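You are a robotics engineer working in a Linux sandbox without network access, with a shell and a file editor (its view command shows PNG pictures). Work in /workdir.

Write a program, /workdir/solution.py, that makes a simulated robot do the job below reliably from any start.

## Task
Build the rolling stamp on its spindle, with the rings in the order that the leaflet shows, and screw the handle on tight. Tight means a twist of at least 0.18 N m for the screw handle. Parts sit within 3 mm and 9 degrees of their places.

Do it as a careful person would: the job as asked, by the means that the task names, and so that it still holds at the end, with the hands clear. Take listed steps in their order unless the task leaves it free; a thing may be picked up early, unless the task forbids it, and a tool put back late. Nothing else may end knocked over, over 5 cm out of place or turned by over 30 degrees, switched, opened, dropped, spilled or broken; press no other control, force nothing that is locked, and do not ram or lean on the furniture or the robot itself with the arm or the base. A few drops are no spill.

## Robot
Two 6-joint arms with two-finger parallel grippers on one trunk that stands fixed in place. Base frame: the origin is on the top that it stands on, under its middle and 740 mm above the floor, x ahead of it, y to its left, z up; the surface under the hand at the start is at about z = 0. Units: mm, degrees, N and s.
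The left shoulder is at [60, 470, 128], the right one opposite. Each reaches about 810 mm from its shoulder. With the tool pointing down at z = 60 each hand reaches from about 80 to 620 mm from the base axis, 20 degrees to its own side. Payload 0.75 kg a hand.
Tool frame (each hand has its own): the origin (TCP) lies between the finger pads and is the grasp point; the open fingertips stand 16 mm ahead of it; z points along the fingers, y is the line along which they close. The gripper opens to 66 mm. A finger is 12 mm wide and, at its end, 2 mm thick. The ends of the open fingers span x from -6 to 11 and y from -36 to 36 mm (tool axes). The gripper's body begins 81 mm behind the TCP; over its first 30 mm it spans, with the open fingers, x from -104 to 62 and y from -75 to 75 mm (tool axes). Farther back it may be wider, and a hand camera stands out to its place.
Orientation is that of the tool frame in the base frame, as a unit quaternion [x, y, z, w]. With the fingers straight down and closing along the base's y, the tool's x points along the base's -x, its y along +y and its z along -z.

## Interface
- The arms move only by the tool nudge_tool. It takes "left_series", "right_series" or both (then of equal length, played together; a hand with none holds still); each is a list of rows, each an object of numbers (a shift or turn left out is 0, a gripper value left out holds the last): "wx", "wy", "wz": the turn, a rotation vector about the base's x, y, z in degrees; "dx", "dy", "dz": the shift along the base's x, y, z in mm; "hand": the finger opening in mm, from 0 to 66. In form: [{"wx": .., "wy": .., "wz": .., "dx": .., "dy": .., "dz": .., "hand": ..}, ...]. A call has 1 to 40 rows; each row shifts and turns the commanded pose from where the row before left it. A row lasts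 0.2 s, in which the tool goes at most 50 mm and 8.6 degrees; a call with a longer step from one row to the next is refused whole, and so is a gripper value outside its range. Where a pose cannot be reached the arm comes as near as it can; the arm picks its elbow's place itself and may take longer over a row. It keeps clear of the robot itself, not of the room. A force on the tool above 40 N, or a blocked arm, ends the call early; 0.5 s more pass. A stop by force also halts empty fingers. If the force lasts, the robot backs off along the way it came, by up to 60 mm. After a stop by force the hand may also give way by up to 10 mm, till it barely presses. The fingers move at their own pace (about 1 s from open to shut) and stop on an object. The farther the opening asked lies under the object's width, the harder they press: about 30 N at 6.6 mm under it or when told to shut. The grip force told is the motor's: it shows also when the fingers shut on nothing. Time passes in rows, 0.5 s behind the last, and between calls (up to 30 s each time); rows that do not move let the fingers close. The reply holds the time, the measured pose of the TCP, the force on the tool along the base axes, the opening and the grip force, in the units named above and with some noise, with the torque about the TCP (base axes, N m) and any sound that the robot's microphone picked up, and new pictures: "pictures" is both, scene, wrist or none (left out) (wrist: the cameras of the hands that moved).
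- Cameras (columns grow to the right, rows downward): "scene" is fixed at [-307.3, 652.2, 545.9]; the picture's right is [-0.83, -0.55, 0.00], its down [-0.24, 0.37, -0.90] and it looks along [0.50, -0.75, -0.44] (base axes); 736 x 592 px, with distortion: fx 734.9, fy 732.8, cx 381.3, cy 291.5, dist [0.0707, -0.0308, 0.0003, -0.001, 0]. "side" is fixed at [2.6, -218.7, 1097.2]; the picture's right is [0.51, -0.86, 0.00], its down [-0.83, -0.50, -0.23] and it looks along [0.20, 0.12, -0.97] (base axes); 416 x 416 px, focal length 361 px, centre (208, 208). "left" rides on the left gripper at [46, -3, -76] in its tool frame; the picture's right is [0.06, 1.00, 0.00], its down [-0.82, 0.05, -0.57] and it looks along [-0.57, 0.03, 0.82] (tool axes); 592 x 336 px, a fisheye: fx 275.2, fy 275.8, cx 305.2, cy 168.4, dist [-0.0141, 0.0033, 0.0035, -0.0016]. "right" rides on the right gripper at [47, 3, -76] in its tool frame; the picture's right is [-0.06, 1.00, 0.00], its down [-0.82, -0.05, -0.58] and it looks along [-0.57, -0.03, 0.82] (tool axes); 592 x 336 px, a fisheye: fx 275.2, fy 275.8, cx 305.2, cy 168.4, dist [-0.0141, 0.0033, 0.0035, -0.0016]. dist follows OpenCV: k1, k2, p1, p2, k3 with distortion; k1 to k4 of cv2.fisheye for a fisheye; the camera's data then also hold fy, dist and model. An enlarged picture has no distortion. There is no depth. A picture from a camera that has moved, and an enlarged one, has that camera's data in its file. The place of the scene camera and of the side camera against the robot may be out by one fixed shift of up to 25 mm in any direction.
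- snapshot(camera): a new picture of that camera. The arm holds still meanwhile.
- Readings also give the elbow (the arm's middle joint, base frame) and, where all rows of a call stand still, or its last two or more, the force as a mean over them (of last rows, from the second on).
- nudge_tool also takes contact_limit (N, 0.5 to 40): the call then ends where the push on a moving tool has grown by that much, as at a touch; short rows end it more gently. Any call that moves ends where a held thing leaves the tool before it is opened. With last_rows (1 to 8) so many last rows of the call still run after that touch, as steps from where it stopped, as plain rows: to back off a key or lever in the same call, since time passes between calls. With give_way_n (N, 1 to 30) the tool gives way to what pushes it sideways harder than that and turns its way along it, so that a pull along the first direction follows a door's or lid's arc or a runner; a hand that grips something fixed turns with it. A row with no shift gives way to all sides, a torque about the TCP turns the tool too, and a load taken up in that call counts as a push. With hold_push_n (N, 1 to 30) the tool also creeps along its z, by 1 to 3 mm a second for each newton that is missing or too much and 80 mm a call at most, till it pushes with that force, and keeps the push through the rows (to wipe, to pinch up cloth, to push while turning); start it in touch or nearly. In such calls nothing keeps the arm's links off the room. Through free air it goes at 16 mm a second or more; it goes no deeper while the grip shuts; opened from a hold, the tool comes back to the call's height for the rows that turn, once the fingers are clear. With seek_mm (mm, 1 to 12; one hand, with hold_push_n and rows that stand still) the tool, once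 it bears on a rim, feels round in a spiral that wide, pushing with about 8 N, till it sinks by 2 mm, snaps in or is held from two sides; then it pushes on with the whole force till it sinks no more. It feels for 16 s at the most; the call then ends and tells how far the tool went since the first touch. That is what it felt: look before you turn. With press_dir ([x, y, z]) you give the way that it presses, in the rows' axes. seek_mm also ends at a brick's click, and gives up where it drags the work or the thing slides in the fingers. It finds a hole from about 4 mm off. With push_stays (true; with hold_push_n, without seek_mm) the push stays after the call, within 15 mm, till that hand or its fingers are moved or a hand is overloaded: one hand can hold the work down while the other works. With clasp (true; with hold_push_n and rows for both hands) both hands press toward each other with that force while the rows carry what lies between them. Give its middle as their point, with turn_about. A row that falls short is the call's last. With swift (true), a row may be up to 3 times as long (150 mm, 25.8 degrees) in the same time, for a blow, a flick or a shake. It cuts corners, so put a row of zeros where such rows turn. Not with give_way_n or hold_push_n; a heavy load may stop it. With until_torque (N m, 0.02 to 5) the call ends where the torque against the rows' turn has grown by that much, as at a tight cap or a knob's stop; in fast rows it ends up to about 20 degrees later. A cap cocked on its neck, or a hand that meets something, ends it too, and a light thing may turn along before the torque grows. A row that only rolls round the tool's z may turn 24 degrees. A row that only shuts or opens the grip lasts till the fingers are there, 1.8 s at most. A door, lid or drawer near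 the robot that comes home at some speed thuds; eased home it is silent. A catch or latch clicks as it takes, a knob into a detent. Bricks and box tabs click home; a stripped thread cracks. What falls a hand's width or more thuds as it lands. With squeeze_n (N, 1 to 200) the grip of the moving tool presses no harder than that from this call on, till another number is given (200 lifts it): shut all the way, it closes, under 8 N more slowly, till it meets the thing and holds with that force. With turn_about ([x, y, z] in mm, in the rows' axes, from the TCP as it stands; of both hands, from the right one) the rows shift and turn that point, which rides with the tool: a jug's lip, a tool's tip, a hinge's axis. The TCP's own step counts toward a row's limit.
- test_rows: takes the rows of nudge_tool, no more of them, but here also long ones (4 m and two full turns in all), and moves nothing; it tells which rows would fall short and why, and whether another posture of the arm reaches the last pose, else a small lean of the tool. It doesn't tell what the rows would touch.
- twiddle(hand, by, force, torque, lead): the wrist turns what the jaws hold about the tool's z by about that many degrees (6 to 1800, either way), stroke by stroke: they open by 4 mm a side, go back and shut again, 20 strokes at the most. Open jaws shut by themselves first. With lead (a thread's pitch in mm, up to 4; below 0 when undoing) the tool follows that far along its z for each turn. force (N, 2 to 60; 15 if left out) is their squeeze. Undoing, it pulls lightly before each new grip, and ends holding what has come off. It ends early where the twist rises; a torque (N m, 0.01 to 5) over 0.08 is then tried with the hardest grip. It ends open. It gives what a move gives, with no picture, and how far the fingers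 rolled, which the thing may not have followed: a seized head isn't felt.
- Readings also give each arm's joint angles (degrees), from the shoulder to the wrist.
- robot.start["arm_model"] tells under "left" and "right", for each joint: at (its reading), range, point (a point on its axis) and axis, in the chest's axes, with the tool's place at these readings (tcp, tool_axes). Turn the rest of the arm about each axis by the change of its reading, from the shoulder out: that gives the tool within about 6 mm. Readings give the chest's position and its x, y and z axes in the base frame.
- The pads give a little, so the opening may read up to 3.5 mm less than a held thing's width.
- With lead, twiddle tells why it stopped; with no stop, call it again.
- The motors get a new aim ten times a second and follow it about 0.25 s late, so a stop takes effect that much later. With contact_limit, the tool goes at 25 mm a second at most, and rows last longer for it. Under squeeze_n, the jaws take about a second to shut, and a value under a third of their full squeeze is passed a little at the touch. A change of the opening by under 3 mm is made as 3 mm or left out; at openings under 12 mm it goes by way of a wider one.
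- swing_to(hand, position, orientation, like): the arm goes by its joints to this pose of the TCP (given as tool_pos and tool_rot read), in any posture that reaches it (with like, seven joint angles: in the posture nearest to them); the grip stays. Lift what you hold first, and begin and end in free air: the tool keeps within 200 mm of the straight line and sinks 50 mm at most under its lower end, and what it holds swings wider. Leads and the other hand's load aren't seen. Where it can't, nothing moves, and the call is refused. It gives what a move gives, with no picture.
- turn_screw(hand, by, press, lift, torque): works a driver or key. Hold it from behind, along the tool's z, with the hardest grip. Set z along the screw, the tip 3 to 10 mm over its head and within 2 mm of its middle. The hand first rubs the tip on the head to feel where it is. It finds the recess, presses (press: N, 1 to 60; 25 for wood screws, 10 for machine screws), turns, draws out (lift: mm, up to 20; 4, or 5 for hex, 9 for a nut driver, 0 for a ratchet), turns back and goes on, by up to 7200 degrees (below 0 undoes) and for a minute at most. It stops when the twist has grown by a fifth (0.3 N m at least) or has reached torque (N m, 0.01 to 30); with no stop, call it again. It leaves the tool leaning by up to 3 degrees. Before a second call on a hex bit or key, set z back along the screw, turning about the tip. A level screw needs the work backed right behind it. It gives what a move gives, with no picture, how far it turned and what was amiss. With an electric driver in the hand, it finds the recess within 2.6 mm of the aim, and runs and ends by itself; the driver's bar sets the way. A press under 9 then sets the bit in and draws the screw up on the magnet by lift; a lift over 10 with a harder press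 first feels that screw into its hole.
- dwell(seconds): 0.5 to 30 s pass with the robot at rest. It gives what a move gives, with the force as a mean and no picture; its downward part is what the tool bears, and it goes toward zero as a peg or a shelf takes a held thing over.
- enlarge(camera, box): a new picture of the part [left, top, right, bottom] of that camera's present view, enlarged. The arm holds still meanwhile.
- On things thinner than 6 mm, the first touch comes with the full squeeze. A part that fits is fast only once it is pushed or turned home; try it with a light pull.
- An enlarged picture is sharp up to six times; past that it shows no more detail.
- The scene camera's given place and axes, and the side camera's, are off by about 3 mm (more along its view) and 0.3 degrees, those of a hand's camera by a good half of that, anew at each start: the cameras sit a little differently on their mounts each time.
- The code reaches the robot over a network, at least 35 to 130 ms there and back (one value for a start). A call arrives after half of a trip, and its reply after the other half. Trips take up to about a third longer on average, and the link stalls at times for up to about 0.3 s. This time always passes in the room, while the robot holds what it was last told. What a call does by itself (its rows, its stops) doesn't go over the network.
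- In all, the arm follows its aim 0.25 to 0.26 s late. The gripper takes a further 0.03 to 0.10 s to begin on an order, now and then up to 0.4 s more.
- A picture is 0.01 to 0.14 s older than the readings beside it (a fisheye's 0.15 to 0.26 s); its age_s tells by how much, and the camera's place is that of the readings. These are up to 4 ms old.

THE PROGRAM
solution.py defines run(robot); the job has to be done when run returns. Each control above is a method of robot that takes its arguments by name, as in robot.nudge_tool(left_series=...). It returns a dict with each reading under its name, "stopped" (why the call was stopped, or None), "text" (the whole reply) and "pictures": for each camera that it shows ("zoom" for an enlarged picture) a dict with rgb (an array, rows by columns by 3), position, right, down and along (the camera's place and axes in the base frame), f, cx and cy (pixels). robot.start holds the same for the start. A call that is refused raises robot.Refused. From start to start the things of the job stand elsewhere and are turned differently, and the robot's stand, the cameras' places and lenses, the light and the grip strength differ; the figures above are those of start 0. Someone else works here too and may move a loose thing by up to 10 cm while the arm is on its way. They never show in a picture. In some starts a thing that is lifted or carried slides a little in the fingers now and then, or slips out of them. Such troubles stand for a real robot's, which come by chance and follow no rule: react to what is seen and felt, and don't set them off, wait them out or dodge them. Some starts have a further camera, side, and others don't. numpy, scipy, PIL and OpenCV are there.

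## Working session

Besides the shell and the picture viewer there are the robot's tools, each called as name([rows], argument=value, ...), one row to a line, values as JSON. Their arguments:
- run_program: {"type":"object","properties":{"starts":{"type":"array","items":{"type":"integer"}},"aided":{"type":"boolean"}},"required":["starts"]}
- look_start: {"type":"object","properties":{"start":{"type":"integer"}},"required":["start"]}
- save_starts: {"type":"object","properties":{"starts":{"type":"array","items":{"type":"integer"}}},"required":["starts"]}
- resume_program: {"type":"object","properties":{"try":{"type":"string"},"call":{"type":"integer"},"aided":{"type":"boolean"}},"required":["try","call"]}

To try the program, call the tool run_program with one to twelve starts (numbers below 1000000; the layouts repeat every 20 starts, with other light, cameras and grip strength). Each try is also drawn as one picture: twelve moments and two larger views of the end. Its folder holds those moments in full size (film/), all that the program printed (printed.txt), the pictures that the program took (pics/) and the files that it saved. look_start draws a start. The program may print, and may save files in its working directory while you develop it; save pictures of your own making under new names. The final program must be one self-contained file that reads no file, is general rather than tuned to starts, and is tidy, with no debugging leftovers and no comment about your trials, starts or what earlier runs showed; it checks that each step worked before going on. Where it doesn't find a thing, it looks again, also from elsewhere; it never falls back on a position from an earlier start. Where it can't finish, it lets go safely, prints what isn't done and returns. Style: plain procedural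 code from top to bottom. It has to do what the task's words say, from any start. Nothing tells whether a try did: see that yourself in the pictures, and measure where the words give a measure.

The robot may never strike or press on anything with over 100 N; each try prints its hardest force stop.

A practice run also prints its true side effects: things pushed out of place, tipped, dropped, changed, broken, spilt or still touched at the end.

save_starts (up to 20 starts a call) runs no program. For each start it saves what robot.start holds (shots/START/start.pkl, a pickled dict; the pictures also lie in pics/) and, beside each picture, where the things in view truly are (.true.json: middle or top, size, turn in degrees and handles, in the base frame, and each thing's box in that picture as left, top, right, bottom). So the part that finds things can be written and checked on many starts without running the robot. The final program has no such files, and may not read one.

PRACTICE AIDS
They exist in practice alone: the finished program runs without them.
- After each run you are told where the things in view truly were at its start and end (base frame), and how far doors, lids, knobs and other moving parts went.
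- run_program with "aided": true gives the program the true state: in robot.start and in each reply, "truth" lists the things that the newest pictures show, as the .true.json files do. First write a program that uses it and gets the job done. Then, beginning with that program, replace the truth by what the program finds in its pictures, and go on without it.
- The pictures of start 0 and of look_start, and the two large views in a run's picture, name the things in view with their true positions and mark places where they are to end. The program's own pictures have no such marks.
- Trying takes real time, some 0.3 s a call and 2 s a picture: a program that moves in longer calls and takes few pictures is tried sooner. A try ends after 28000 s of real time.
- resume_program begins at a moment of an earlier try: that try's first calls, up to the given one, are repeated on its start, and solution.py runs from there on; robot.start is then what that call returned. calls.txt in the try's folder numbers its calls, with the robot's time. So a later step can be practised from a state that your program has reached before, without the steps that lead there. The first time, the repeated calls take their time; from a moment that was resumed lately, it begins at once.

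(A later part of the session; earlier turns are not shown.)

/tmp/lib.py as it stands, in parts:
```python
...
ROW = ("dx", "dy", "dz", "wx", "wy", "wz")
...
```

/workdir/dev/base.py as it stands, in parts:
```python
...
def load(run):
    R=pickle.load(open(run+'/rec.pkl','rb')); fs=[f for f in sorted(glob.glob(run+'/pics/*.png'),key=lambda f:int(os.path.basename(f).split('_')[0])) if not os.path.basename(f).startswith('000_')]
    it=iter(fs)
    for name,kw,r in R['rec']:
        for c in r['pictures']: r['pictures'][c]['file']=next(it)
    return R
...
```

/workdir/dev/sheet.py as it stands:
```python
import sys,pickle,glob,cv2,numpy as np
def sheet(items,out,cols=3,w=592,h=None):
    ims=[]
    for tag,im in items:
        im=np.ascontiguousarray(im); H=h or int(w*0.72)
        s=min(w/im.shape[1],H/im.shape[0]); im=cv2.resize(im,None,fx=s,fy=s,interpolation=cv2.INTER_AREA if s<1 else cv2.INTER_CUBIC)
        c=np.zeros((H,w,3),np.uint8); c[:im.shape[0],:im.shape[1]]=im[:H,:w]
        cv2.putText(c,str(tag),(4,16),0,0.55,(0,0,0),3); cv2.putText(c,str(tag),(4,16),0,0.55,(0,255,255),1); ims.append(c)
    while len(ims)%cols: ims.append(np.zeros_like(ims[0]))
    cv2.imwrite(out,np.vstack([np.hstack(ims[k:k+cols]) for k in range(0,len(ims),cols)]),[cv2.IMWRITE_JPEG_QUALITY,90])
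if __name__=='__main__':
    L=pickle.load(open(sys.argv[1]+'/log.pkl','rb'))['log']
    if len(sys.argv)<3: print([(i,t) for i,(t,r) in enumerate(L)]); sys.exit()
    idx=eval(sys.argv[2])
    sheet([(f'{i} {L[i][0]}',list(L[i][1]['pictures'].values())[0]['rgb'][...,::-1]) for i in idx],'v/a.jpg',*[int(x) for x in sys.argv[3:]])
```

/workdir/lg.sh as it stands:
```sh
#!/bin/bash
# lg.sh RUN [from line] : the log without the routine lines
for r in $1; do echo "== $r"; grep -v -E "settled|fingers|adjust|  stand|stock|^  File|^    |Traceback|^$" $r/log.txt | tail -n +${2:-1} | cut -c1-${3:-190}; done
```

```bash
cd /workdir && mkdir -p bak && cp -r src bak/src_020 && cat > dev/calls.py <<'EOF'
exec(open('/workdir/dev/base.py').read())
R=pickle.load(open(sys.argv[1]+'/rec.pkl','rb')); a,b=int(sys.argv[2]),int(sys.argv[3]); h=sys.argv[4]
for i,(n,kw,r) in enumerate(R['rec']):
    if a<=i+1<=b and 'clock' in r:
        rows=kw.get(h+'_series',[]); tot=np.array([[x.get(k,0) for k in ROW] for x in rows]).sum(0) if rows else ''
        print(i+1,n[:5],len(rows),tot,[x['hand'] for x in rows if 'hand' in x],'|',np.array(r[h+'_tool_pos']),np.array(r[h+'_joint angles'])[[0,1,3,4,5,6]],np.array(r[h+'_wrist_force']),r[h+'_opening'],(r['stopped'] or '')[:40], kw.get('position',''))
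EOF
python3 dev/calls.py runs/020_start106 395 424 left | cut -c1-210; python3 -c "
import pickle; s=pickle.load(open('shots/6/start.pkl','rb')); print(s['arm_model']['left']['range'])"; ./lg.sh runs/020_start109 | grep -B6 -A3 "held.*" | grep -B8 -A12 "TROUB" | head -40; grep -n -B12 -A3 TROUBLE runs/020_start109/log.txt | cut -c1-200
```

```text
395 nudge 7 [  1.76  -7.51 -25.35   1.18   1.54  -0.09] [] | [323.3  15.1 236.7] [ 60.2  39.2  28.7  -0.7 108.7 -90.6] [ 3.3 -8.4  7.2] 25.3  
396 nudge 1 [-1.78  0.81  4.88  0.01 -0.31  0.15] [] | [321.9  17.3 242.1] [ 60.2  39.1  27.8  -0.7 109.7 -90.2] [-11.7  20.4 -11.6] 25.3  
397 nudge 1 [-0.07 -1.25 -3.52  0.45 -0.09 -0.44] [] | [322.   16.7 240.5] [ 60.3  39.3  27.6  -0.9 109.8 -90.4] [-2.6  5.9 -0.5] 25.3  
398 nudge 8 [  0.08  -0.07 -10.08   1.3    0.83  -0.07] [] | [322.8  15.4 232.3] [ 60.3  40.2  27.7  -0.9 109.9 -90.7] [-10.5  17.   -6.9] 25.3  
400 nudge 1 [0 0 0 0 0 0] [50.0] | [322.9  15.4 232.3] [ 60.3  40.3  27.5  -1.  109.9 -90.7] [ 1.6 -3.3  3. ] 50.2  
401 swing 0  [] | [322.4  16.6 238.4] [ 60.3  40.7  25.5  -1.2 111.3 -90.7] [-10.4  19.5 -10.6] 50.2  [321.7595609599935, 16.150773369162984, 245.08783930325504]
402 nudge 13 [ -0.09  -0.94  -2.12 -11.78  10.1  239.43] [] | [323.4  13.6 232.2] [ 60.5  41.6  25.1  -1.3 111.1 148.9] [-4.   7.7 -3.9] 50.2  
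403 nudge 2 [-0.8   1.17  2.2  -0.02  0.02  0.44] [] | [323.5  14.1 229.6] [ 60.5  41.7  25.5  -1.4 111.  149.6] [  8.3 -14.3   7.8] 50.2  
404 nudge 2 [-0.85  0.83  4.01  0.02 -0.01 -0.35] [] | [323.   14.8 228.7] [ 60.5  41.6  25.8  -1.4 111.1 149.5] [-4.4  6.  -7.7] 50.2  
405 nudge 2 [-0.5   0.35  4.2   0.02 -0.01 -0.35] [] | [320.8  17.9 244.4] [ 60.5  41.4  23.   -1.4 113.2 149.2] [-9.1 16.1 -9.9] 50.2  
406 nudge 1 [0 0 0 0 0 0] [0.0] | [320.9  17.2 245.6] [ 60.5  42.   21.5  -1.3 113.9 149.2] [  7.8 -14.   16.2] 24.9  
407 nudge 40 [   0.04   -0.04   -0.83   14.71  -12.62 -299.05] [] | [319.4  15.4 244.6] [  60.7   44.    17.7   -1.3  116.  -150.2] [ 1.1 -3.1  8.9] 24.9  
408 nudge 1 [0 0 0 0 0 0] [50.0] | [319.8  15.7 247.1] [  60.7   44.2   16.9   -1.4  116.4 -150.8] [-6.7 10.7 -4.9] 49.9  
409 nudge 17 [  1.61  -0.37  -4.2  -14.76  12.66 300.04] [] | [322.4  12.6 222.6] [ 60.6  42.9  24.6  -1.3 111.8 149.5] [ 13.1 -22.9   8.7] 49.9  
410 nudge 2 [-0.1   1.9   4.2  -0.02  0.02  0.41] [] | [321.8  16.4 234.1] [ 60.5  42.5  22.9  -1.3 113.4 149.8] [-2.8  4.3 -4.3] 49.9  
411 nudge 1 [0 0 0 0 0 0] [0.0] | [321.5  17.1 239.7] [ 60.5  42.2  22.3  -1.3 113.6 150.1] [  8.8 -16.5  14. ] 24.9  
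412 nudge 40 [   0.04   -0.03   -0.81   14.4   -12.35 -292.67] [] | [320.7  16.7 240.3] [  60.5   41.8   23.    -1.2  113.1 -143.1] [-6.9 13.3 -5.3] 24.9  
413 nudge 1 [ 0.   -0.   -0.02  0.36 -0.31 -7.32] [] | [320.5  16.6 242.4] [  60.5   42.5   21.1   -1.2  114.2 -150.1] [-10.   15.8 -11.6] 24.9  
414 nudge 1 [0 0 0 0 0 0] [50.0] | [320.4  17.1 246.5] [  60.5   42.3   20.6   -1.2  114.4 -150.6] [-8.5 14.5 -9.8] 49.9  
415 nudge 17 [  1.25  -1.33  -4.2  -14.74  12.65 299.72] [] | [323.1  15.5 233.8] [ 60.4  42.6  22.9  -1.3 112.9 149.5] [-2.4  2.6 -3.2] 49.9  
416 nudge 1 [0 0 0 0 0 0] [0.0] | [322.8  14.8 230. ] [ 60.4  42.3  24.2  -1.2 112.1 149.6] [-8.1 14.6 -6.1] 25.3  
417 nudge 40 [   0.04   -0.03   -0.81   14.38  -12.33 -292.24] [] | [322.9  14.1 227.4] [  60.5   42.    25.3   -1.3  111.4 -143.1] [ 2.4 -6.1 -0.5] 25.3  
418 nudge 1 [ 0.   -0.   -0.02  0.36 -0.31 -7.31] [] | [322.4  15.3 230.1] [  60.4   41.3   26.1   -1.2  111.  -150.5] [ -7.9  11.8 -12.8] 25.3  
419 nudge 1 [0 0 0 0 0 0] [50.0] | [322.1  15.8 235.1] [  60.4   41.3   25.    -1.2  111.8 -150.6] [-6.9 11.8 -8. ] 50.2  
420 nudge 17 [  0.11  -0.37  -1.59 -14.73  12.64 299.51] [] | [323.2  16.1 235.1] [ 60.4  41.4  24.8  -1.4 111.8 149. ] [-6.4 10.6 -6.7] 50.2  
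421 nudge 2 [-0.65 -0.58 -1.58 -0.03  0.02  0.57] [] | [323.3  14.3 226.4] [ 60.4  41.6  26.3  -1.2 110.8 150. ] [  9.8 -15.9   8. ] 50.2  
422 nudge 2 [-0.71  0.71  4.2   0.03 -0.02 -0.51] [] | [322.2  16.5 236.7] [ 60.4  41.4  24.6  -1.2 112.  149.7] [-8.  15.6 -9.3] 50.2  
423 nudge 2 [ 0.04 -0.87 -2.71  0.01 -0.01 -0.15] [] | [322.8  15.3 229.9] [ 60.4  41.5  25.7  -1.2 111.3 149.7] [  8.4 -15.5   8.2] 50.2  
424 nudge 1 [0 0 0 0 0 0] [0.0] | [322.9  14.8 227.6] [ 60.4  41.5  26.2  -1.2 110.9 149.7] [ 11.2 -21.   10.7] 25.3  
[[-175.0, 175.0], [-104.0, 70.0], [0.0, 0.0], [2.0, 178.0], [-175.0, 175.0], [-105.0, 126.0], [-175.0, 175.0]]
25-  85  172.7 close spacer 1.00 [ 0.81 -1.06 -0.57] 3.37826211273143 0.14280574563864903
26-  91  178.9    settled 4 [ 0.56  0.58 -1.54]
27-  97  184.9    settled 5 [ 0.56 -0.99 -0.01]
28-  98  186.2 shut spacer 34.1 [ 0.55  1.78 -1.34]
29- 101  192.1 held 0.98 [-2.95  0.09  0.59] [-0.14 -1.51  0.1 ]
30- 101  192.1 tip 0.60 [0.37 0.53 0.02] [ 0.09 -0.12  0.24]
31- 109  200.2    settled 7 [-0.01 -0.12  1.47]
32- 110  202.1    settled 0 [-0.65  0.08  0.24]
33- 111  205.2 STOP stopped in row 12 (left hand): the force on the tool changed by as much as was asked; the commanded pose now lies on the row's line, as far along as the tool got
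34- 111  205.2 down spacer 23.2 of 120.5 (122.0) [ 3.11 -0.36] [-1.9, 2.7, -1.2] 33.0
35- 114  209.1 held 0.90 [-0.22  0.08 -0.99] [  1.44 -16.07  -0.67]
36- 114  209.1 tip 0.83 [ 1.04 -0.28  0.07] [ 0.13  0.09 -0.41]
37: 114  209.1 TROUBLE the spacer sits badly in the fingers
38- 120  218.9    unsettled [-0.19 -1.69  1.43]
39- 167  306.4 stand [278.57 -28.97   0.45] 0.6099511328298534
40- 167  306.4 stock [('blue', [208.0, 111.0, 16.0], 0), ('green', [288.0, 111.0, 16.0], 2), ('spacer', [209.0, -169.0, 13.0], 0), ('spacer', [396.0, 140.0, 13.0], 1), ('orange', [208.0, 206.0, 16.0],
```

```bash
cd /workdir && ls && ls src runs | head -60 && wc -l src/*.py && cat build.sh && cat src/00_head.py src/10_geom.py src/20_motion.py
```

```text
__pycache__
bak
build.sh
dev
layouts.txt
lg.sh
pics
runs
shots
solution.py
src
start0
v
runs:
002_start1
003_start0
004_start0
004_start20
004_start40
005_start0
005_start20
006_start0
007_start0
008_start0
009_start0
010_start0
011_start20
011_start21
011_start22
011_start23
011_start24
011_start25
011_start26
011_start27
011_start28
011_start29
012_start42
012_start46
013_start42
014_start42
015_start42
016_start42
017_start42
018_start42
019_start41
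019_start46
019_start48
019_start49
020_start103
020_start106
020_start109
020_start113

src:
00_head.py
10_geom.py
20_motion.py
30_vision.py
40_survey.py
50_discs.py
60_handle.py
70_screw.py
80_job.py
90_main.py
dbg.py
   68 src/00_head.py
  157 src/10_geom.py
  259 src/20_motion.py
  306 src/30_vision.py
  291 src/40_survey.py
  311 src/50_discs.py
  153 src/60_handle.py
  153 src/70_screw.py
   94 src/80_job.py
   19 src/90_main.py
   31 src/dbg.py
 1842 total
#!/bin/bash
# dev build: all library parts, then the given main file(s), then the debug wrapper
cd /workdir
for f in src/[0-8]*.py; do cat $f; echo; echo; done > /tmp/lib.py; cat /tmp/lib.py "$@" src/dbg.py > solution.py
python3 -m py_compile solution.py && wc -l solution.py
"""Build the rolling stamp: rings and spacers in the leaflet's order, then the screw handle.

Both hand cameras survey the table, which also calibrates the arms. Every part is
measured again before it is gripped, in the hand, and after it has been let go.
Lengths are in mm and angles in degrees; poses are 4 x 4 matrices in the base frame.
"""
import itertools

import cv2
import numpy as np
from scipy.optimize import least_squares
from scipy.sparse.csgraph import dijkstra
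from scipy.spatial.transform import Rotation

HANDS = ("left", "right")
UP = np.array([0.0, 0.0, 1.0])

# The parts, about their middles. A rim is (z, radius, sides), a solid or wall (from z, to z,
# radius, sides); a round one has 0 sides, and a hexagon's radius goes to its flats.
HUES = {"red": 2, "orange": 26, "yellow": 48, "green": 122, "blue": 221, "purple": 274}
RING = {"radius": 24.0, "height": 14.0, "width": 50.0, "bore": (7.45, 6), "solid": [(-7, 7, 24, 0)],
        "rims": [(7, 24, 0), (7, 7.45, 6)]}
SPACER = {"radius": 18.0, "height": 8.0, "width": 35.0, "bore": (8.7, 0), "solid": [(-4, 4, 18, 0)],
          "rims": [(4, 18, 0), (4, 8.7, 0), (-4, 18, 0), (-4, 8.7, 0)]}
HANDLE = {"radius": 22.0, "height": 66.0, "width": 26.0, "solid": [(-33, -27, 22, 0), (-27, 31, 13, 6), (31, 33, 11, 6)],
          "rims": [(-33, 22, 0), (-27, 22, 0), (31, 13, 6), (33, 11, 6)], "walls": [(-33, -27, 22, 0), (-27, 31, 13, 6)]}

# The rings as the leaflet prints them: hue, least saturation and greatest value, on paper of value 200.
INKS = {"red": (359, 0.38, 135), "orange": (18, 0.43, 160), "yellow": (42, 0.46, 165),
        "green": (122, 0.22, 115), "blue": (225, 0.35, 135), "purple": (269, 0.25, 125)}
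LEAFLET_HALF, DRAWING_ASIDE = 210.0, -81.0   # half its width, and where its drawing of the stamp stands

# The work board, and the heights on the spindle that stands in it.
BOARD_TOP = 9.0
BOARD_FROM_SPINDLE = np.array([[-120.0, -330.0], [200.0, 330.0]])
STAND_RADIUS, STAND_TOP, FOOT_RADIUS = 43.0, 49.0, 50.0
SEAT_TOP, SHAFT_TOP, STUD_TOP = 79.0, 203.0, 215.0
STAND = {"solid": [(9, 13, 50, 0), (13, 49, 43, 0), (49, 73, 13, 6), (73, 79, 22, 0), (79, 203, 7, 6)],
         "rims": [(13, 50, 0), (49, 43, 0), (79, 22, 0)], "walls": [(13, 49, 43, 0)]}
TIP = {"solid": [(-130, -20, 7, 6), (-20, -12, 5, 6), (-12, -1, 3, 0)],   # the shaft, from the stud's top
       "rims": [(-12, 5.1, 6), (-0.9, 3, 0)], "walls": [(-70, -20, 7, 6), (-12, -1, 3, 0)]}

# The edges of the open fingers as the hand's camera sees them, in the tool frame.
FINGERS = {"lines": [np.array(line) * [1, side, 1] for side in (-1, 1) for line in (
    [(7.8, 33, 16.65), (-2.15, 33, 16.65)], [(-2.15, 33, 16.65), (-6.35, 33, -8)], [(7.8, 34.5, 16.65), (12.65, 42, -5)])]}

# The arms: half the dead band of each joint, how far each sags when stretched out, and the
# usual tilt of the tool against a ring or spacer.
PLAY = np.array([0.25, 0.65, 0.5, 0.3, 0.35, 0.2])
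SAG = np.array([0.0, 0.9, 0.3, 0.0, 0.1, 0.0])
TILT = 30.0
ROW = ("dx", "dy", "dz", "wx", "wy", "wz")

# The screw: how far the stud enters before the thread takes, its pitch, and the twist to reach (N m),
# which leaves room above the 0.18 N m asked for the noise of the reading.
LEAD_IN, PITCH, TIGHT = 6.0, 1.0, 0.33

# The survey's views, as over_table() takes them.
VIEWS = [(10, 240, 280, 65, -25), (20, 180, 260, -20, -20), (45, 380, 300, -70, -25), (75, 440, 300, -75, 5),
         (90, 450, 280, -75, -20), (100, 230, 260, 25, -25), (100, 280, 280, 80, -25), (85, 430, 260, 35, 30),
         (55, 410, 260, 45, -20), (35, 450, 260, 80, 25)]
TABLE_MIDDLE, TABLE_HALF = np.array([220.0, 0.0, 18.0]), (340, 460)


class Failed(Exception):
    """A step that could not be done."""


# ---------------------------------------------------------------- geometry

def norm(v):
    return np.linalg.norm(v, axis=-1)


def unit(v):
    v = np.asarray(v, float)
    return v / np.maximum(norm(v), 1e-12)[..., None]


def wrap(angle, period=360.0):
    return (angle + period / 2) % period - period / 2


def heading(angle):
    """Level unit vector(s) at this angle from the x axis."""
    a = np.radians(angle)
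    return np.stack([np.cos(a), np.sin(a), np.zeros_like(a)], -1)


def bearing(v):
    return np.degrees(np.arctan2(v[..., 1], v[..., 0]))


def between(a, b):
    return np.degrees(np.arccos(np.clip(unit(a) @ unit(b), -1, 1)))


def turn(vector):
    return Rotation.from_rotvec(np.array(vector, float), degrees=True).as_matrix()


def turn_of(R):
    return Rotation.from_matrix(R).as_rotvec(degrees=True)


def pose(R=np.eye(3), p=(0, 0, 0)):
    T = np.zeros(np.shape(R)[:-2] + (4, 4))
    T[..., :3, :3], T[..., :3, 3], T[..., 3, 3] = R, p, 1
    return T


def inverse(T):
    return np.linalg.inv(T)


def carry(T, points):
    return np.asarray(points, float) @ T[:3, :3].T + T[:3, 3]


def shifted(T, by):
    return pose(T[..., :3, :3], T[..., :3, 3] + by)


def moved(T, change):
    """T shifted by change[:3] and turned about its own origin by change[3:], in base axes."""
    return pose(turn(change[3:]) @ T[:3, :3], T[:3, 3] + change[:3])


def moved_about(point, change):
    """The motion that shifts a point by change[:3] and turns about it by change[3:]."""
    return moved(pose(p=point), change) @ pose(p=-point)


def spun(angle):
    return pose(turn([0, 0, angle]))


def tipped_onto(a, b):
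    """The smallest rotation that takes direction a to direction b."""
    return turn(unit(np.cross(a, b)) * between(a, b))


def tool_axes(yaw, tilt):
    """Fingers down, leaning out along yaw by tilt, with the camera behind them."""
    return turn([0, 0, yaw]) @ turn([0, -tilt, 0]) @ np.diag([-1.0, 1.0, -1.0])


def straight(A, B, step=30.0, angle=6.0):
    """Poses on the straight way from A to B, without A."""
    d, w = B[:3, 3] - A[:3, 3], turn_of(B[:3, :3] @ A[:3, :3].T)
    n = int(max(1, np.ceil(norm(d) / step), np.ceil(norm(w) / angle)))
    return [pose(turn(w * k / n) @ A[:3, :3], A[:3, 3] + d * k / n) for k in range(1, n + 1)]


# ---------------------------------------------------------------- arm kinematics

def make_arm(start, hand):
    """Link sizes from the arm model. Joints are counted alike on both arms."""
    model, used = start["arm_model"][hand], [0, 1, 3, 4, 5, 6]
    point = np.array(model["point"])[used]
    mirror = np.sign(model["axis"][0][2])
    upper = point[2] - point[1]
    out = upper @ heading(mirror * model["at"][0])
    return {
        "hand": hand,
        "signs": np.array([mirror, 1, 1, mirror, 1, mirror]),
        "shoulder": point[1] + UP * start["chest position"][2],
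        "lengths": (norm(upper), norm(point[4] - point[2]), norm(model["tcp"] - point[4])),
        "bend": np.degrees(np.arctan2(out, upper[2])) - model["at"][1],
        "offset": np.zeros(6),   # true joint angles less their readings
        "base": np.eye(4),       # how the whole arm stands off its nominal place
        "mount": np.eye(4),      # how the camera sits off its nominal place, in the tool frame
        "by_fingers": np.eye(4), # the same, as the sight of the fingers alone tells it
        "errors": np.zeros(18),  # offset, mount and base, as adjust() counts them
        "free": None,            # the pixels that the open fingers leave free
        "slack": np.zeros(6),    # where in its dead band each joint's aim lies, -1 to 1
        "held": None,            # the part in the hand, with its pose in the tool frame
    }


def links(arm, q):
    """Elbow, wrist and tool pose at the joint angles q (one set or many)."""
    q = np.asarray(q, float)
    upper, fore, hand = arm["lengths"]
    lean = np.radians(q[..., 1] + arm["bend"])[..., None]
    elbow = arm["shoulder"] + upper * (np.sin(lean) * heading(q[..., 0]) + np.cos(lean) * UP)
    F = Rotation.from_euler("ZY", np.stack([q[..., 0], q[..., 1] + q[..., 2]], -1), degrees=True).as_matrix()
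    R = F @ Rotation.from_euler("ZYZ", q[..., 3:], degrees=True).as_matrix()
    wrist = elbow + fore * F[..., 2]
    return carry(arm["base"], elbow), carry(arm["base"], wrist), arm["base"] @ pose(R, wrist + hand * R[..., 2])


def forward(arm, q):
    return links(arm, q)[2]


def joints_for(arm, T):
    """Joint angles for the tool pose(s) T, elbow up; a pose out of reach gives a straight arm."""
    upper, fore, hand = arm["lengths"]
    T = inverse(arm["base"]) @ T
    v = T[..., :3, 3] - hand * T[..., :3, 2] - arm["shoulder"]
    d = norm(v)
    at_shoulder = np.degrees(np.arccos(np.clip((upper ** 2 + d ** 2 - fore ** 2) / (2 * upper * d), -1, 1)))
    at_elbow = np.degrees(np.arccos(np.clip((d ** 2 - upper ** 2 - fore ** 2) / (2 * upper * fore), -1, 1)))
    swing = bearing(v)
    lean = np.degrees(np.arccos(v[..., 2] / d)) - at_shoulder
    F = Rotation.from_euler("ZY", np.stack([swing, lean + at_elbow], -1), degrees=True).as_matrix()
    W = np.swapaxes(F, -1, -2) @ T[..., :3, :3]
    wrist = np.degrees([np.arctan2(W[..., 1, 2], W[..., 0, 2]), np.arccos(np.clip(W[..., 2, 2], -1, 1)),
                        np.arctan2(W[..., 2, 1], -W[..., 2, 0])])
    return np.stack([swing, lean - arm["bend"], at_elbow + arm["bend"], *wrist], -1)


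def joint_room(arm, q):
    """Degrees left to the nearest joint limit or awkward posture.

    The upper arm may not lean back far over the table's ends, where a wall can stand.
    """
    q = np.asarray(q, float)
    back = 300 * np.sin(np.radians(-q[..., 1])) * np.abs(np.sin(np.radians(q[..., 0])))
    return np.min([140 - np.abs(q[..., 0]), q[..., 1] + 45, 66 - q[..., 1], q[..., 2] - 24, 165 - q[..., 2],
                   125 - np.abs(q[..., 3]), q[..., 4] - 14, 123 - q[..., 4], 171 - np.abs(q[..., 5]),
                   (62 - back) / 2], axis=0)


# ---------------------------------------------------------------- clearance

def hand_spheres(arm, opening, ignore):
    """Spheres (x, y, z, radius) in the tool frame round the fingers, the gripper and its load."""
    finger = [(2.5, 1.5, 9, 6), (2, 5, -4, 8), (0, 11, -20, 13), (0, 18, -42, 19), (0, 20, -65, 20)]
    spheres = [(x, side * (opening / 2 + y), z, r) for side in (-1, 1) for x, y, z, r in finger]
    spheres += [(0, y, -103, 26) for y in (-54, -27, 0, 27, 54)]
    spheres += [(48, 0, -82, 16), (-87, 0, -116, 31), (-45, 0, -130, 20), (0, 0, -150, 35), (0, 0, -200, 38)]
    if arm["held"] and "held" not in ignore:
        spheres += [(*place[:4],) for place in bulk(arm["held"])]
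    return np.array(spheres, float)


def posts(world, ignore=()):
    """Everything that stands on the table, as upright cylinders (x, y, radius, top)."""
    found = [(0, 0, 52, 52), (0, 0, 40, 115)]
    found += [(60, y, r, top) for y in (-470, 470) for r, top in ((104, 22), (78, 85), (55, 150))]
    if "spindle" in world:
        x, y = world["spindle"]
        found += [(x, y, FOOT_RADIUS, 14), (x, y, STAND_RADIUS, STAND_TOP)]
        found += [(x, y, 26, world["top"])] * ("stack" not in ignore) + [(x, y, 9, STUD_TOP)] * ("shaft" not in ignore)
    for part in world["loose"]:
        if not any(part is other for other in ignore):
            found += [(x, y, r, z + rise) for x, y, z, r, rise in bulk(part)]
    return np.array(found, float)


def bulk(part):
    """Upright cylinders (x, y, z, radius, half height) round a loose part."""
    T, shape = part["pose"], part["shape"]
    if shape is HANDLE:
        return [(*carry(T, [0, 0, z]), r, r) for z, r in ((-30, 22), (-8, 16), (8, 16), (22, 16))]
    lean = np.hypot(T[0, 2], T[1, 2])
    return [(*T[:3, 3], shape["radius"] + 1.5, shape["height"] / 2 + shape["radius"] * lean)]


def on_board(world, points):
    """How far inside the board's rim these points lie (below 0: outside)."""
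    local = (np.asarray(points)[..., :2] - world["spindle"]) @ turn([0, 0, world["yaw"]])[:2, :2]
    return np.minimum(local - BOARD_FROM_SPINDLE[0], BOARD_FROM_SPINDLE[1] - local).min(-1)


def off_leaflet(world, points):
    """How far these points lie from the leaflet, which leans behind the board."""
    local = (points[..., :2] - world["spindle"]) @ turn([0, 0, world["yaw"]])[:2, :2]
    before = (BOARD_FROM_SPINDLE[1, 0] + 14 + 0.5 * points[..., 2] - local[..., 0]) * 0.89
    beside = np.abs(local[..., 1] - world["leaflet"][0]) - world["leaflet"][1]
    return np.where((before > 0) & (beside > 0), np.hypot(before, beside), np.maximum(before, beside))


def clearance(world, arm, q, opening=66.0, ignore=()):
    """The smallest gap between the arm and the room, for each set of joint angles."""
    elbow, wrist, T = links(arm, np.atleast_2d(q))
    spheres = hand_spheres(arm, opening, ignore)
    P = np.einsum("nij,sj->nsi", T[:, :3, :3], spheres[:, :3]) + T[:, None, :3, 3]
    P = np.concatenate([P, elbow[:, None] + (wrist - elbow)[:, None] * np.linspace(0, 0.85, 7)[:, None]], 1)
    radius = np.r_[spheres[:, 3], [32] * 7]
    things = posts(world, ignore)
    out = norm(P[:, :, None, :2] - things[:, :2]) - things[:, 2]
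    over = P[:, :, None, 2] - things[:, 3]
    gap = np.where((out > 0) & (over > 0), np.hypot(out, over), np.maximum(out, over)).min(-1)
    pole = unit([-210, 0, 650])
    from_foot = P - [0, 0, 110]
    gap = np.minimum(gap, norm(from_foot - np.maximum(from_foot @ pole, 0)[..., None] * pole) - 24)
    floor = P[..., 2].copy()
    if "spindle" in world:
        floor -= BOARD_TOP * (on_board(world, P) > -radius)
        gap = np.minimum(gap, off_leaflet(world, P))
    else:
        floor -= STUD_TOP
    if "floor" in ignore:
        floor[:, np.flatnonzero(spheres[:, 2] > -30)] = 1e3
    return (np.minimum(gap, floor) - radius).min(-1)


# ---------------------------------------------------------------- moving

def call(bot, control, **arguments):
    """Use one of the robot's controls, and keep the newest readings."""
    try:
        reply = getattr(bot["robot"], control)(**arguments)
    except bot["robot"].Refused as refusal:
        raise Failed(f"{control} was refused: {refusal}")
    bot["reply"] = {**bot["reply"], **reply}
    return reply


def reading(bot, arm, name):
    return bot["reply"][f"{arm['hand']}_{name}"]


def joints_now(bot, arm):
    """The true joint angles, as far as the calibration knows them."""
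    T = pose(Rotation.from_quat(reading(bot, arm, "tool_rot")).as_matrix(), reading(bot, arm, "tool_pos"))
    return joints_for(arm, arm["base"] @ T) + arm["offset"]


def tool_now(bot, arm):
    return forward(arm, joints_now(bot, arm))


def play(bot, arm, steps, rest=0, **options):
    """Play these shifts and turns, and then so many still rows. Returns why it stopped, or None."""
    rows = [dict(zip(ROW, map(float, step))) for step in [*steps, *np.zeros((rest, 6))]]
    for first in range(0, len(rows), 40):
        stopped = call(bot, "nudge_tool", **{arm["hand"] + "_series": rows[first:first + 40]}, **options)["stopped"]
        if stopped:
            note("STOP", stopped)  #DBG
            arm["slack"] = np.zeros(6)
            return stopped
    return None


def as_read(arm, q):
    """The tool pose(s) that the robot reads at these true joint angles."""
    return inverse(arm["base"]) @ forward(arm, np.array(q) - arm["offset"])


def send(bot, arm, aims, rest=0, **options):
    """Shift the arm's aim along these joint angles, from the first ones."""
    aims = as_read(arm, aims)
    poses = [aims[0]] + [T for A, B in zip(aims, aims[1:]) for T in straight(A, B, 48, 8.3)]
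    steps = [np.r_[B[:3, 3] - A[:3, 3], turn_of(B[:3, :3] @ A[:3, :3].T)] for A, B in zip(poses, poses[1:])]
    return play(bot, arm, steps, rest, **options)


def follow(bot, arm, path, rest=1, **options):
    """Go through these joint angles, aiming ahead of each joint by its dead band."""
    q = joints_now(bot, arm)
    aims = [q + PLAY * arm["slack"]]
    for goal in path:
        arm["slack"] = np.clip(arm["slack"] + 2.5 * (goal - q) / PLAY, -1, 1)
        aims.append(goal + PLAY * arm["slack"])
        q = goal
    return send(bot, arm, aims, rest, **options)


def slide(bot, arm, T, step=20.0, **options):
    """Move the tool straight to T."""
    return follow(bot, arm, joints_for(arm, np.array(straight(tool_now(bot, arm), T, step, 5))), **options)


def settle(bot, arm, T, level=0.8, height=1.2, tries=10):
    """Work the tool onto T against the joints' friction. Returns whether it got there."""
    goal = joints_for(arm, T)
    for attempt in range(tries + 1):
        q = joints_now(bot, arm)
        now = forward(arm, q)
        miss = now[:3, 3] - T[:3, 3]
        if norm(miss[:2]) < level and abs(miss[2]) < height and norm(turn_of(now[:3, :3] @ T[:3, :3].T)) < 1:
            note("   settled", attempt, miss)  #DBG
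            return True
        if attempt == tries:
            note("   unsettled", miss)  #DBG
            return False
        error = goal - q
        take_up = np.minimum(np.abs(np.sign(error) - arm["slack"]), 0.7) * PLAY
        step = 0.6 * error + np.sign(error) * np.minimum(take_up, 4 * np.maximum(np.abs(error) - 0.05, 0))
        if send(bot, arm, [q, q + step]):
            return False
        moved = joints_now(bot, arm) - q
        arm["slack"] = np.where(np.abs(moved) > 0.12, np.sign(moved),
                                np.clip(arm["slack"] + (step - moved) / PLAY, -1, 1))


def fingers(bot, arm, opening, **options):
    """Open or shut the fingers. Returns the opening that they came to."""
    call(bot, "nudge_tool", **{arm["hand"] + "_series": [{"hand": float(opening)}]}, **options)
    return reading(bot, arm, "opening")


def swept(arm, corners, step, angle):
    """Joint angles along straight lines through the corners, eased at both ends."""
    fine = np.concatenate([np.linspace(a, b, 30, endpoint=False) for a, b in zip(corners, corners[1:])] + [corners[-1:]])
    T = forward(arm, fine)
    turns = norm(turn_of(T[1:, :3, :3] @ np.swapaxes(T[:-1, :3, :3], 1, 2)))
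    cost = np.r_[0, np.cumsum(np.max([norm(np.diff(T[:, :3, 3], axis=0)) / step, turns / angle,
                                      np.abs(np.diff(fine, axis=0)).max(1) / (2 * angle)], axis=0) + 1e-9)]
    count = int(np.ceil(cost[-1])) + 2
    pace = np.cumsum(np.minimum(np.minimum(np.arange(count) + 1, count - np.arange(count)), 2.5))
    return np.stack([np.interp(pace / pace[-1] * cost[-1], cost, joint) for joint in fine.T], -1)


def route(world, arm, start, goal, opening):
    """The shortest way from start to goal, by raised postures, that keeps clear of the room."""
    def raised(q):
        """Postures above q, also drawn in toward the shoulder or pushed out from it."""
        T = forward(arm, q)
        moves = [UP * up + heading(q[0]) * out for up in (50, 110, 180, 250) for out in (0, -70, 60, -150, 130, -240)]
        poses = [shifted(T, move) for move in moves if T[2, 3] + move[2] < 380]
        return [p for p in (joints_for(arm, np.array(poses)) if poses else []) if joint_room(arm, p) > 0]

    def is_clear(a, b):
        path = np.linspace(a, b, int(np.abs(b - a).max() / 1.5) + 3)
        places = forward(arm, path)[:, :3, 3]
        needed = np.min([np.full(len(path), 28.0)] + [gap - 2 + 0.12 * norm(places - p) for p, gap in ends], axis=0)
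        return (np.all(clearance(world, arm, path, opening) > needed)
                and joint_room(arm, path).min() > min(joint_room(arm, [start, goal]).min(), 0) - 3)

    ends = [(forward(arm, q)[:3, 3], clearance(world, arm, q, opening)[0]) for q in (start, goal)]
    if is_clear(start, goal):
        return np.array([start, goal])
    high = [np.r_[q[0], lean, elbow, 0, 95, q[5]] for q in np.linspace(start, goal, 3) for lean, elbow in ((-20, 95), (0, 70), (20, 45))]
    stops = np.array([start, goal, *raised(start), *raised(goal), *raised((start + goal) / 2), *high])
    lengths = norm((stops[:, None] - stops) * [1, 1, 1, 0.4, 0.4, 0.2]) + 8
    clear = set()
    while True:
        total, before = dijkstra(lengths, indices=1, return_predecessors=True)
        if total[0] == np.inf:
            raise Failed(f"there is no clear way for the {arm['hand']} arm")
        way = [0]
        while way[-1] != 1:
            way.append(before[way[-1]])
        for i, j in zip(way, way[1:]):
            if (i, j) not in clear and not is_clear(stops[i], stops[j]):
                lengths[i, j] = lengths[j, i] = np.inf
                break
            clear.add((i, j))
        else:
            return stops[way]


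def travel(bot, world, arm, T):
    """Take the tool to T through free air."""
    way = route(world, arm, joints_now(bot, arm), joints_for(arm, T), reading(bot, arm, "opening"))
    stopped = follow(bot, arm, swept(arm, way, 30 if arm["held"] else 40, 7.5), rest=2)
    if stopped:
        raise Failed(f"the {arm['hand']} arm was stopped on its way: {stopped}")


def over_table(arm, swing, reach, height, yaw, tilt):
    """A tool pose given from the shoulder; swing and yaw count toward the table's middle."""
    side = arm["signs"][0]
    place = arm["shoulder"] * [1, 1, 0] + heading(side * swing) * reach + UP * height
    return pose(tool_axes(side * (swing + yaw), tilt), place)


def park(bot, world, arm):
    T = over_table(arm, 12, 300, 300, 0, 0)
    if np.abs(joints_now(bot, arm) - joints_for(arm, T)).max() > 6:
        travel(bot, world, arm, T)


def make_way(bot, world, arm):
    """Park the other arm."""
    park(bot, world, bot["arms"][arm["hand"] == "left"])


def strain(world, arm, poses, opening=66.0, ignore=(), margin=4.0):
    """How awkward each of these tool poses is: 0 is at ease, inf is not possible."""
    q = joints_for(arm, poses.reshape(-1, 4, 4))
    room = joint_room(arm, q)
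    cost = np.full(room.shape, np.inf)
    if (room > 2).any():
        gap = clearance(world, arm, q[room > 2], opening, ignore)
        cost[room > 2] = np.where(gap > margin, np.maximum(margin + 14 - gap, 0) ** 2 / 6, np.inf)
    return (cost + np.maximum(25 - room, 0) ** 2 / 20 + np.abs(q[:, 3]) / 12).reshape(poses.shape[:-2])
```

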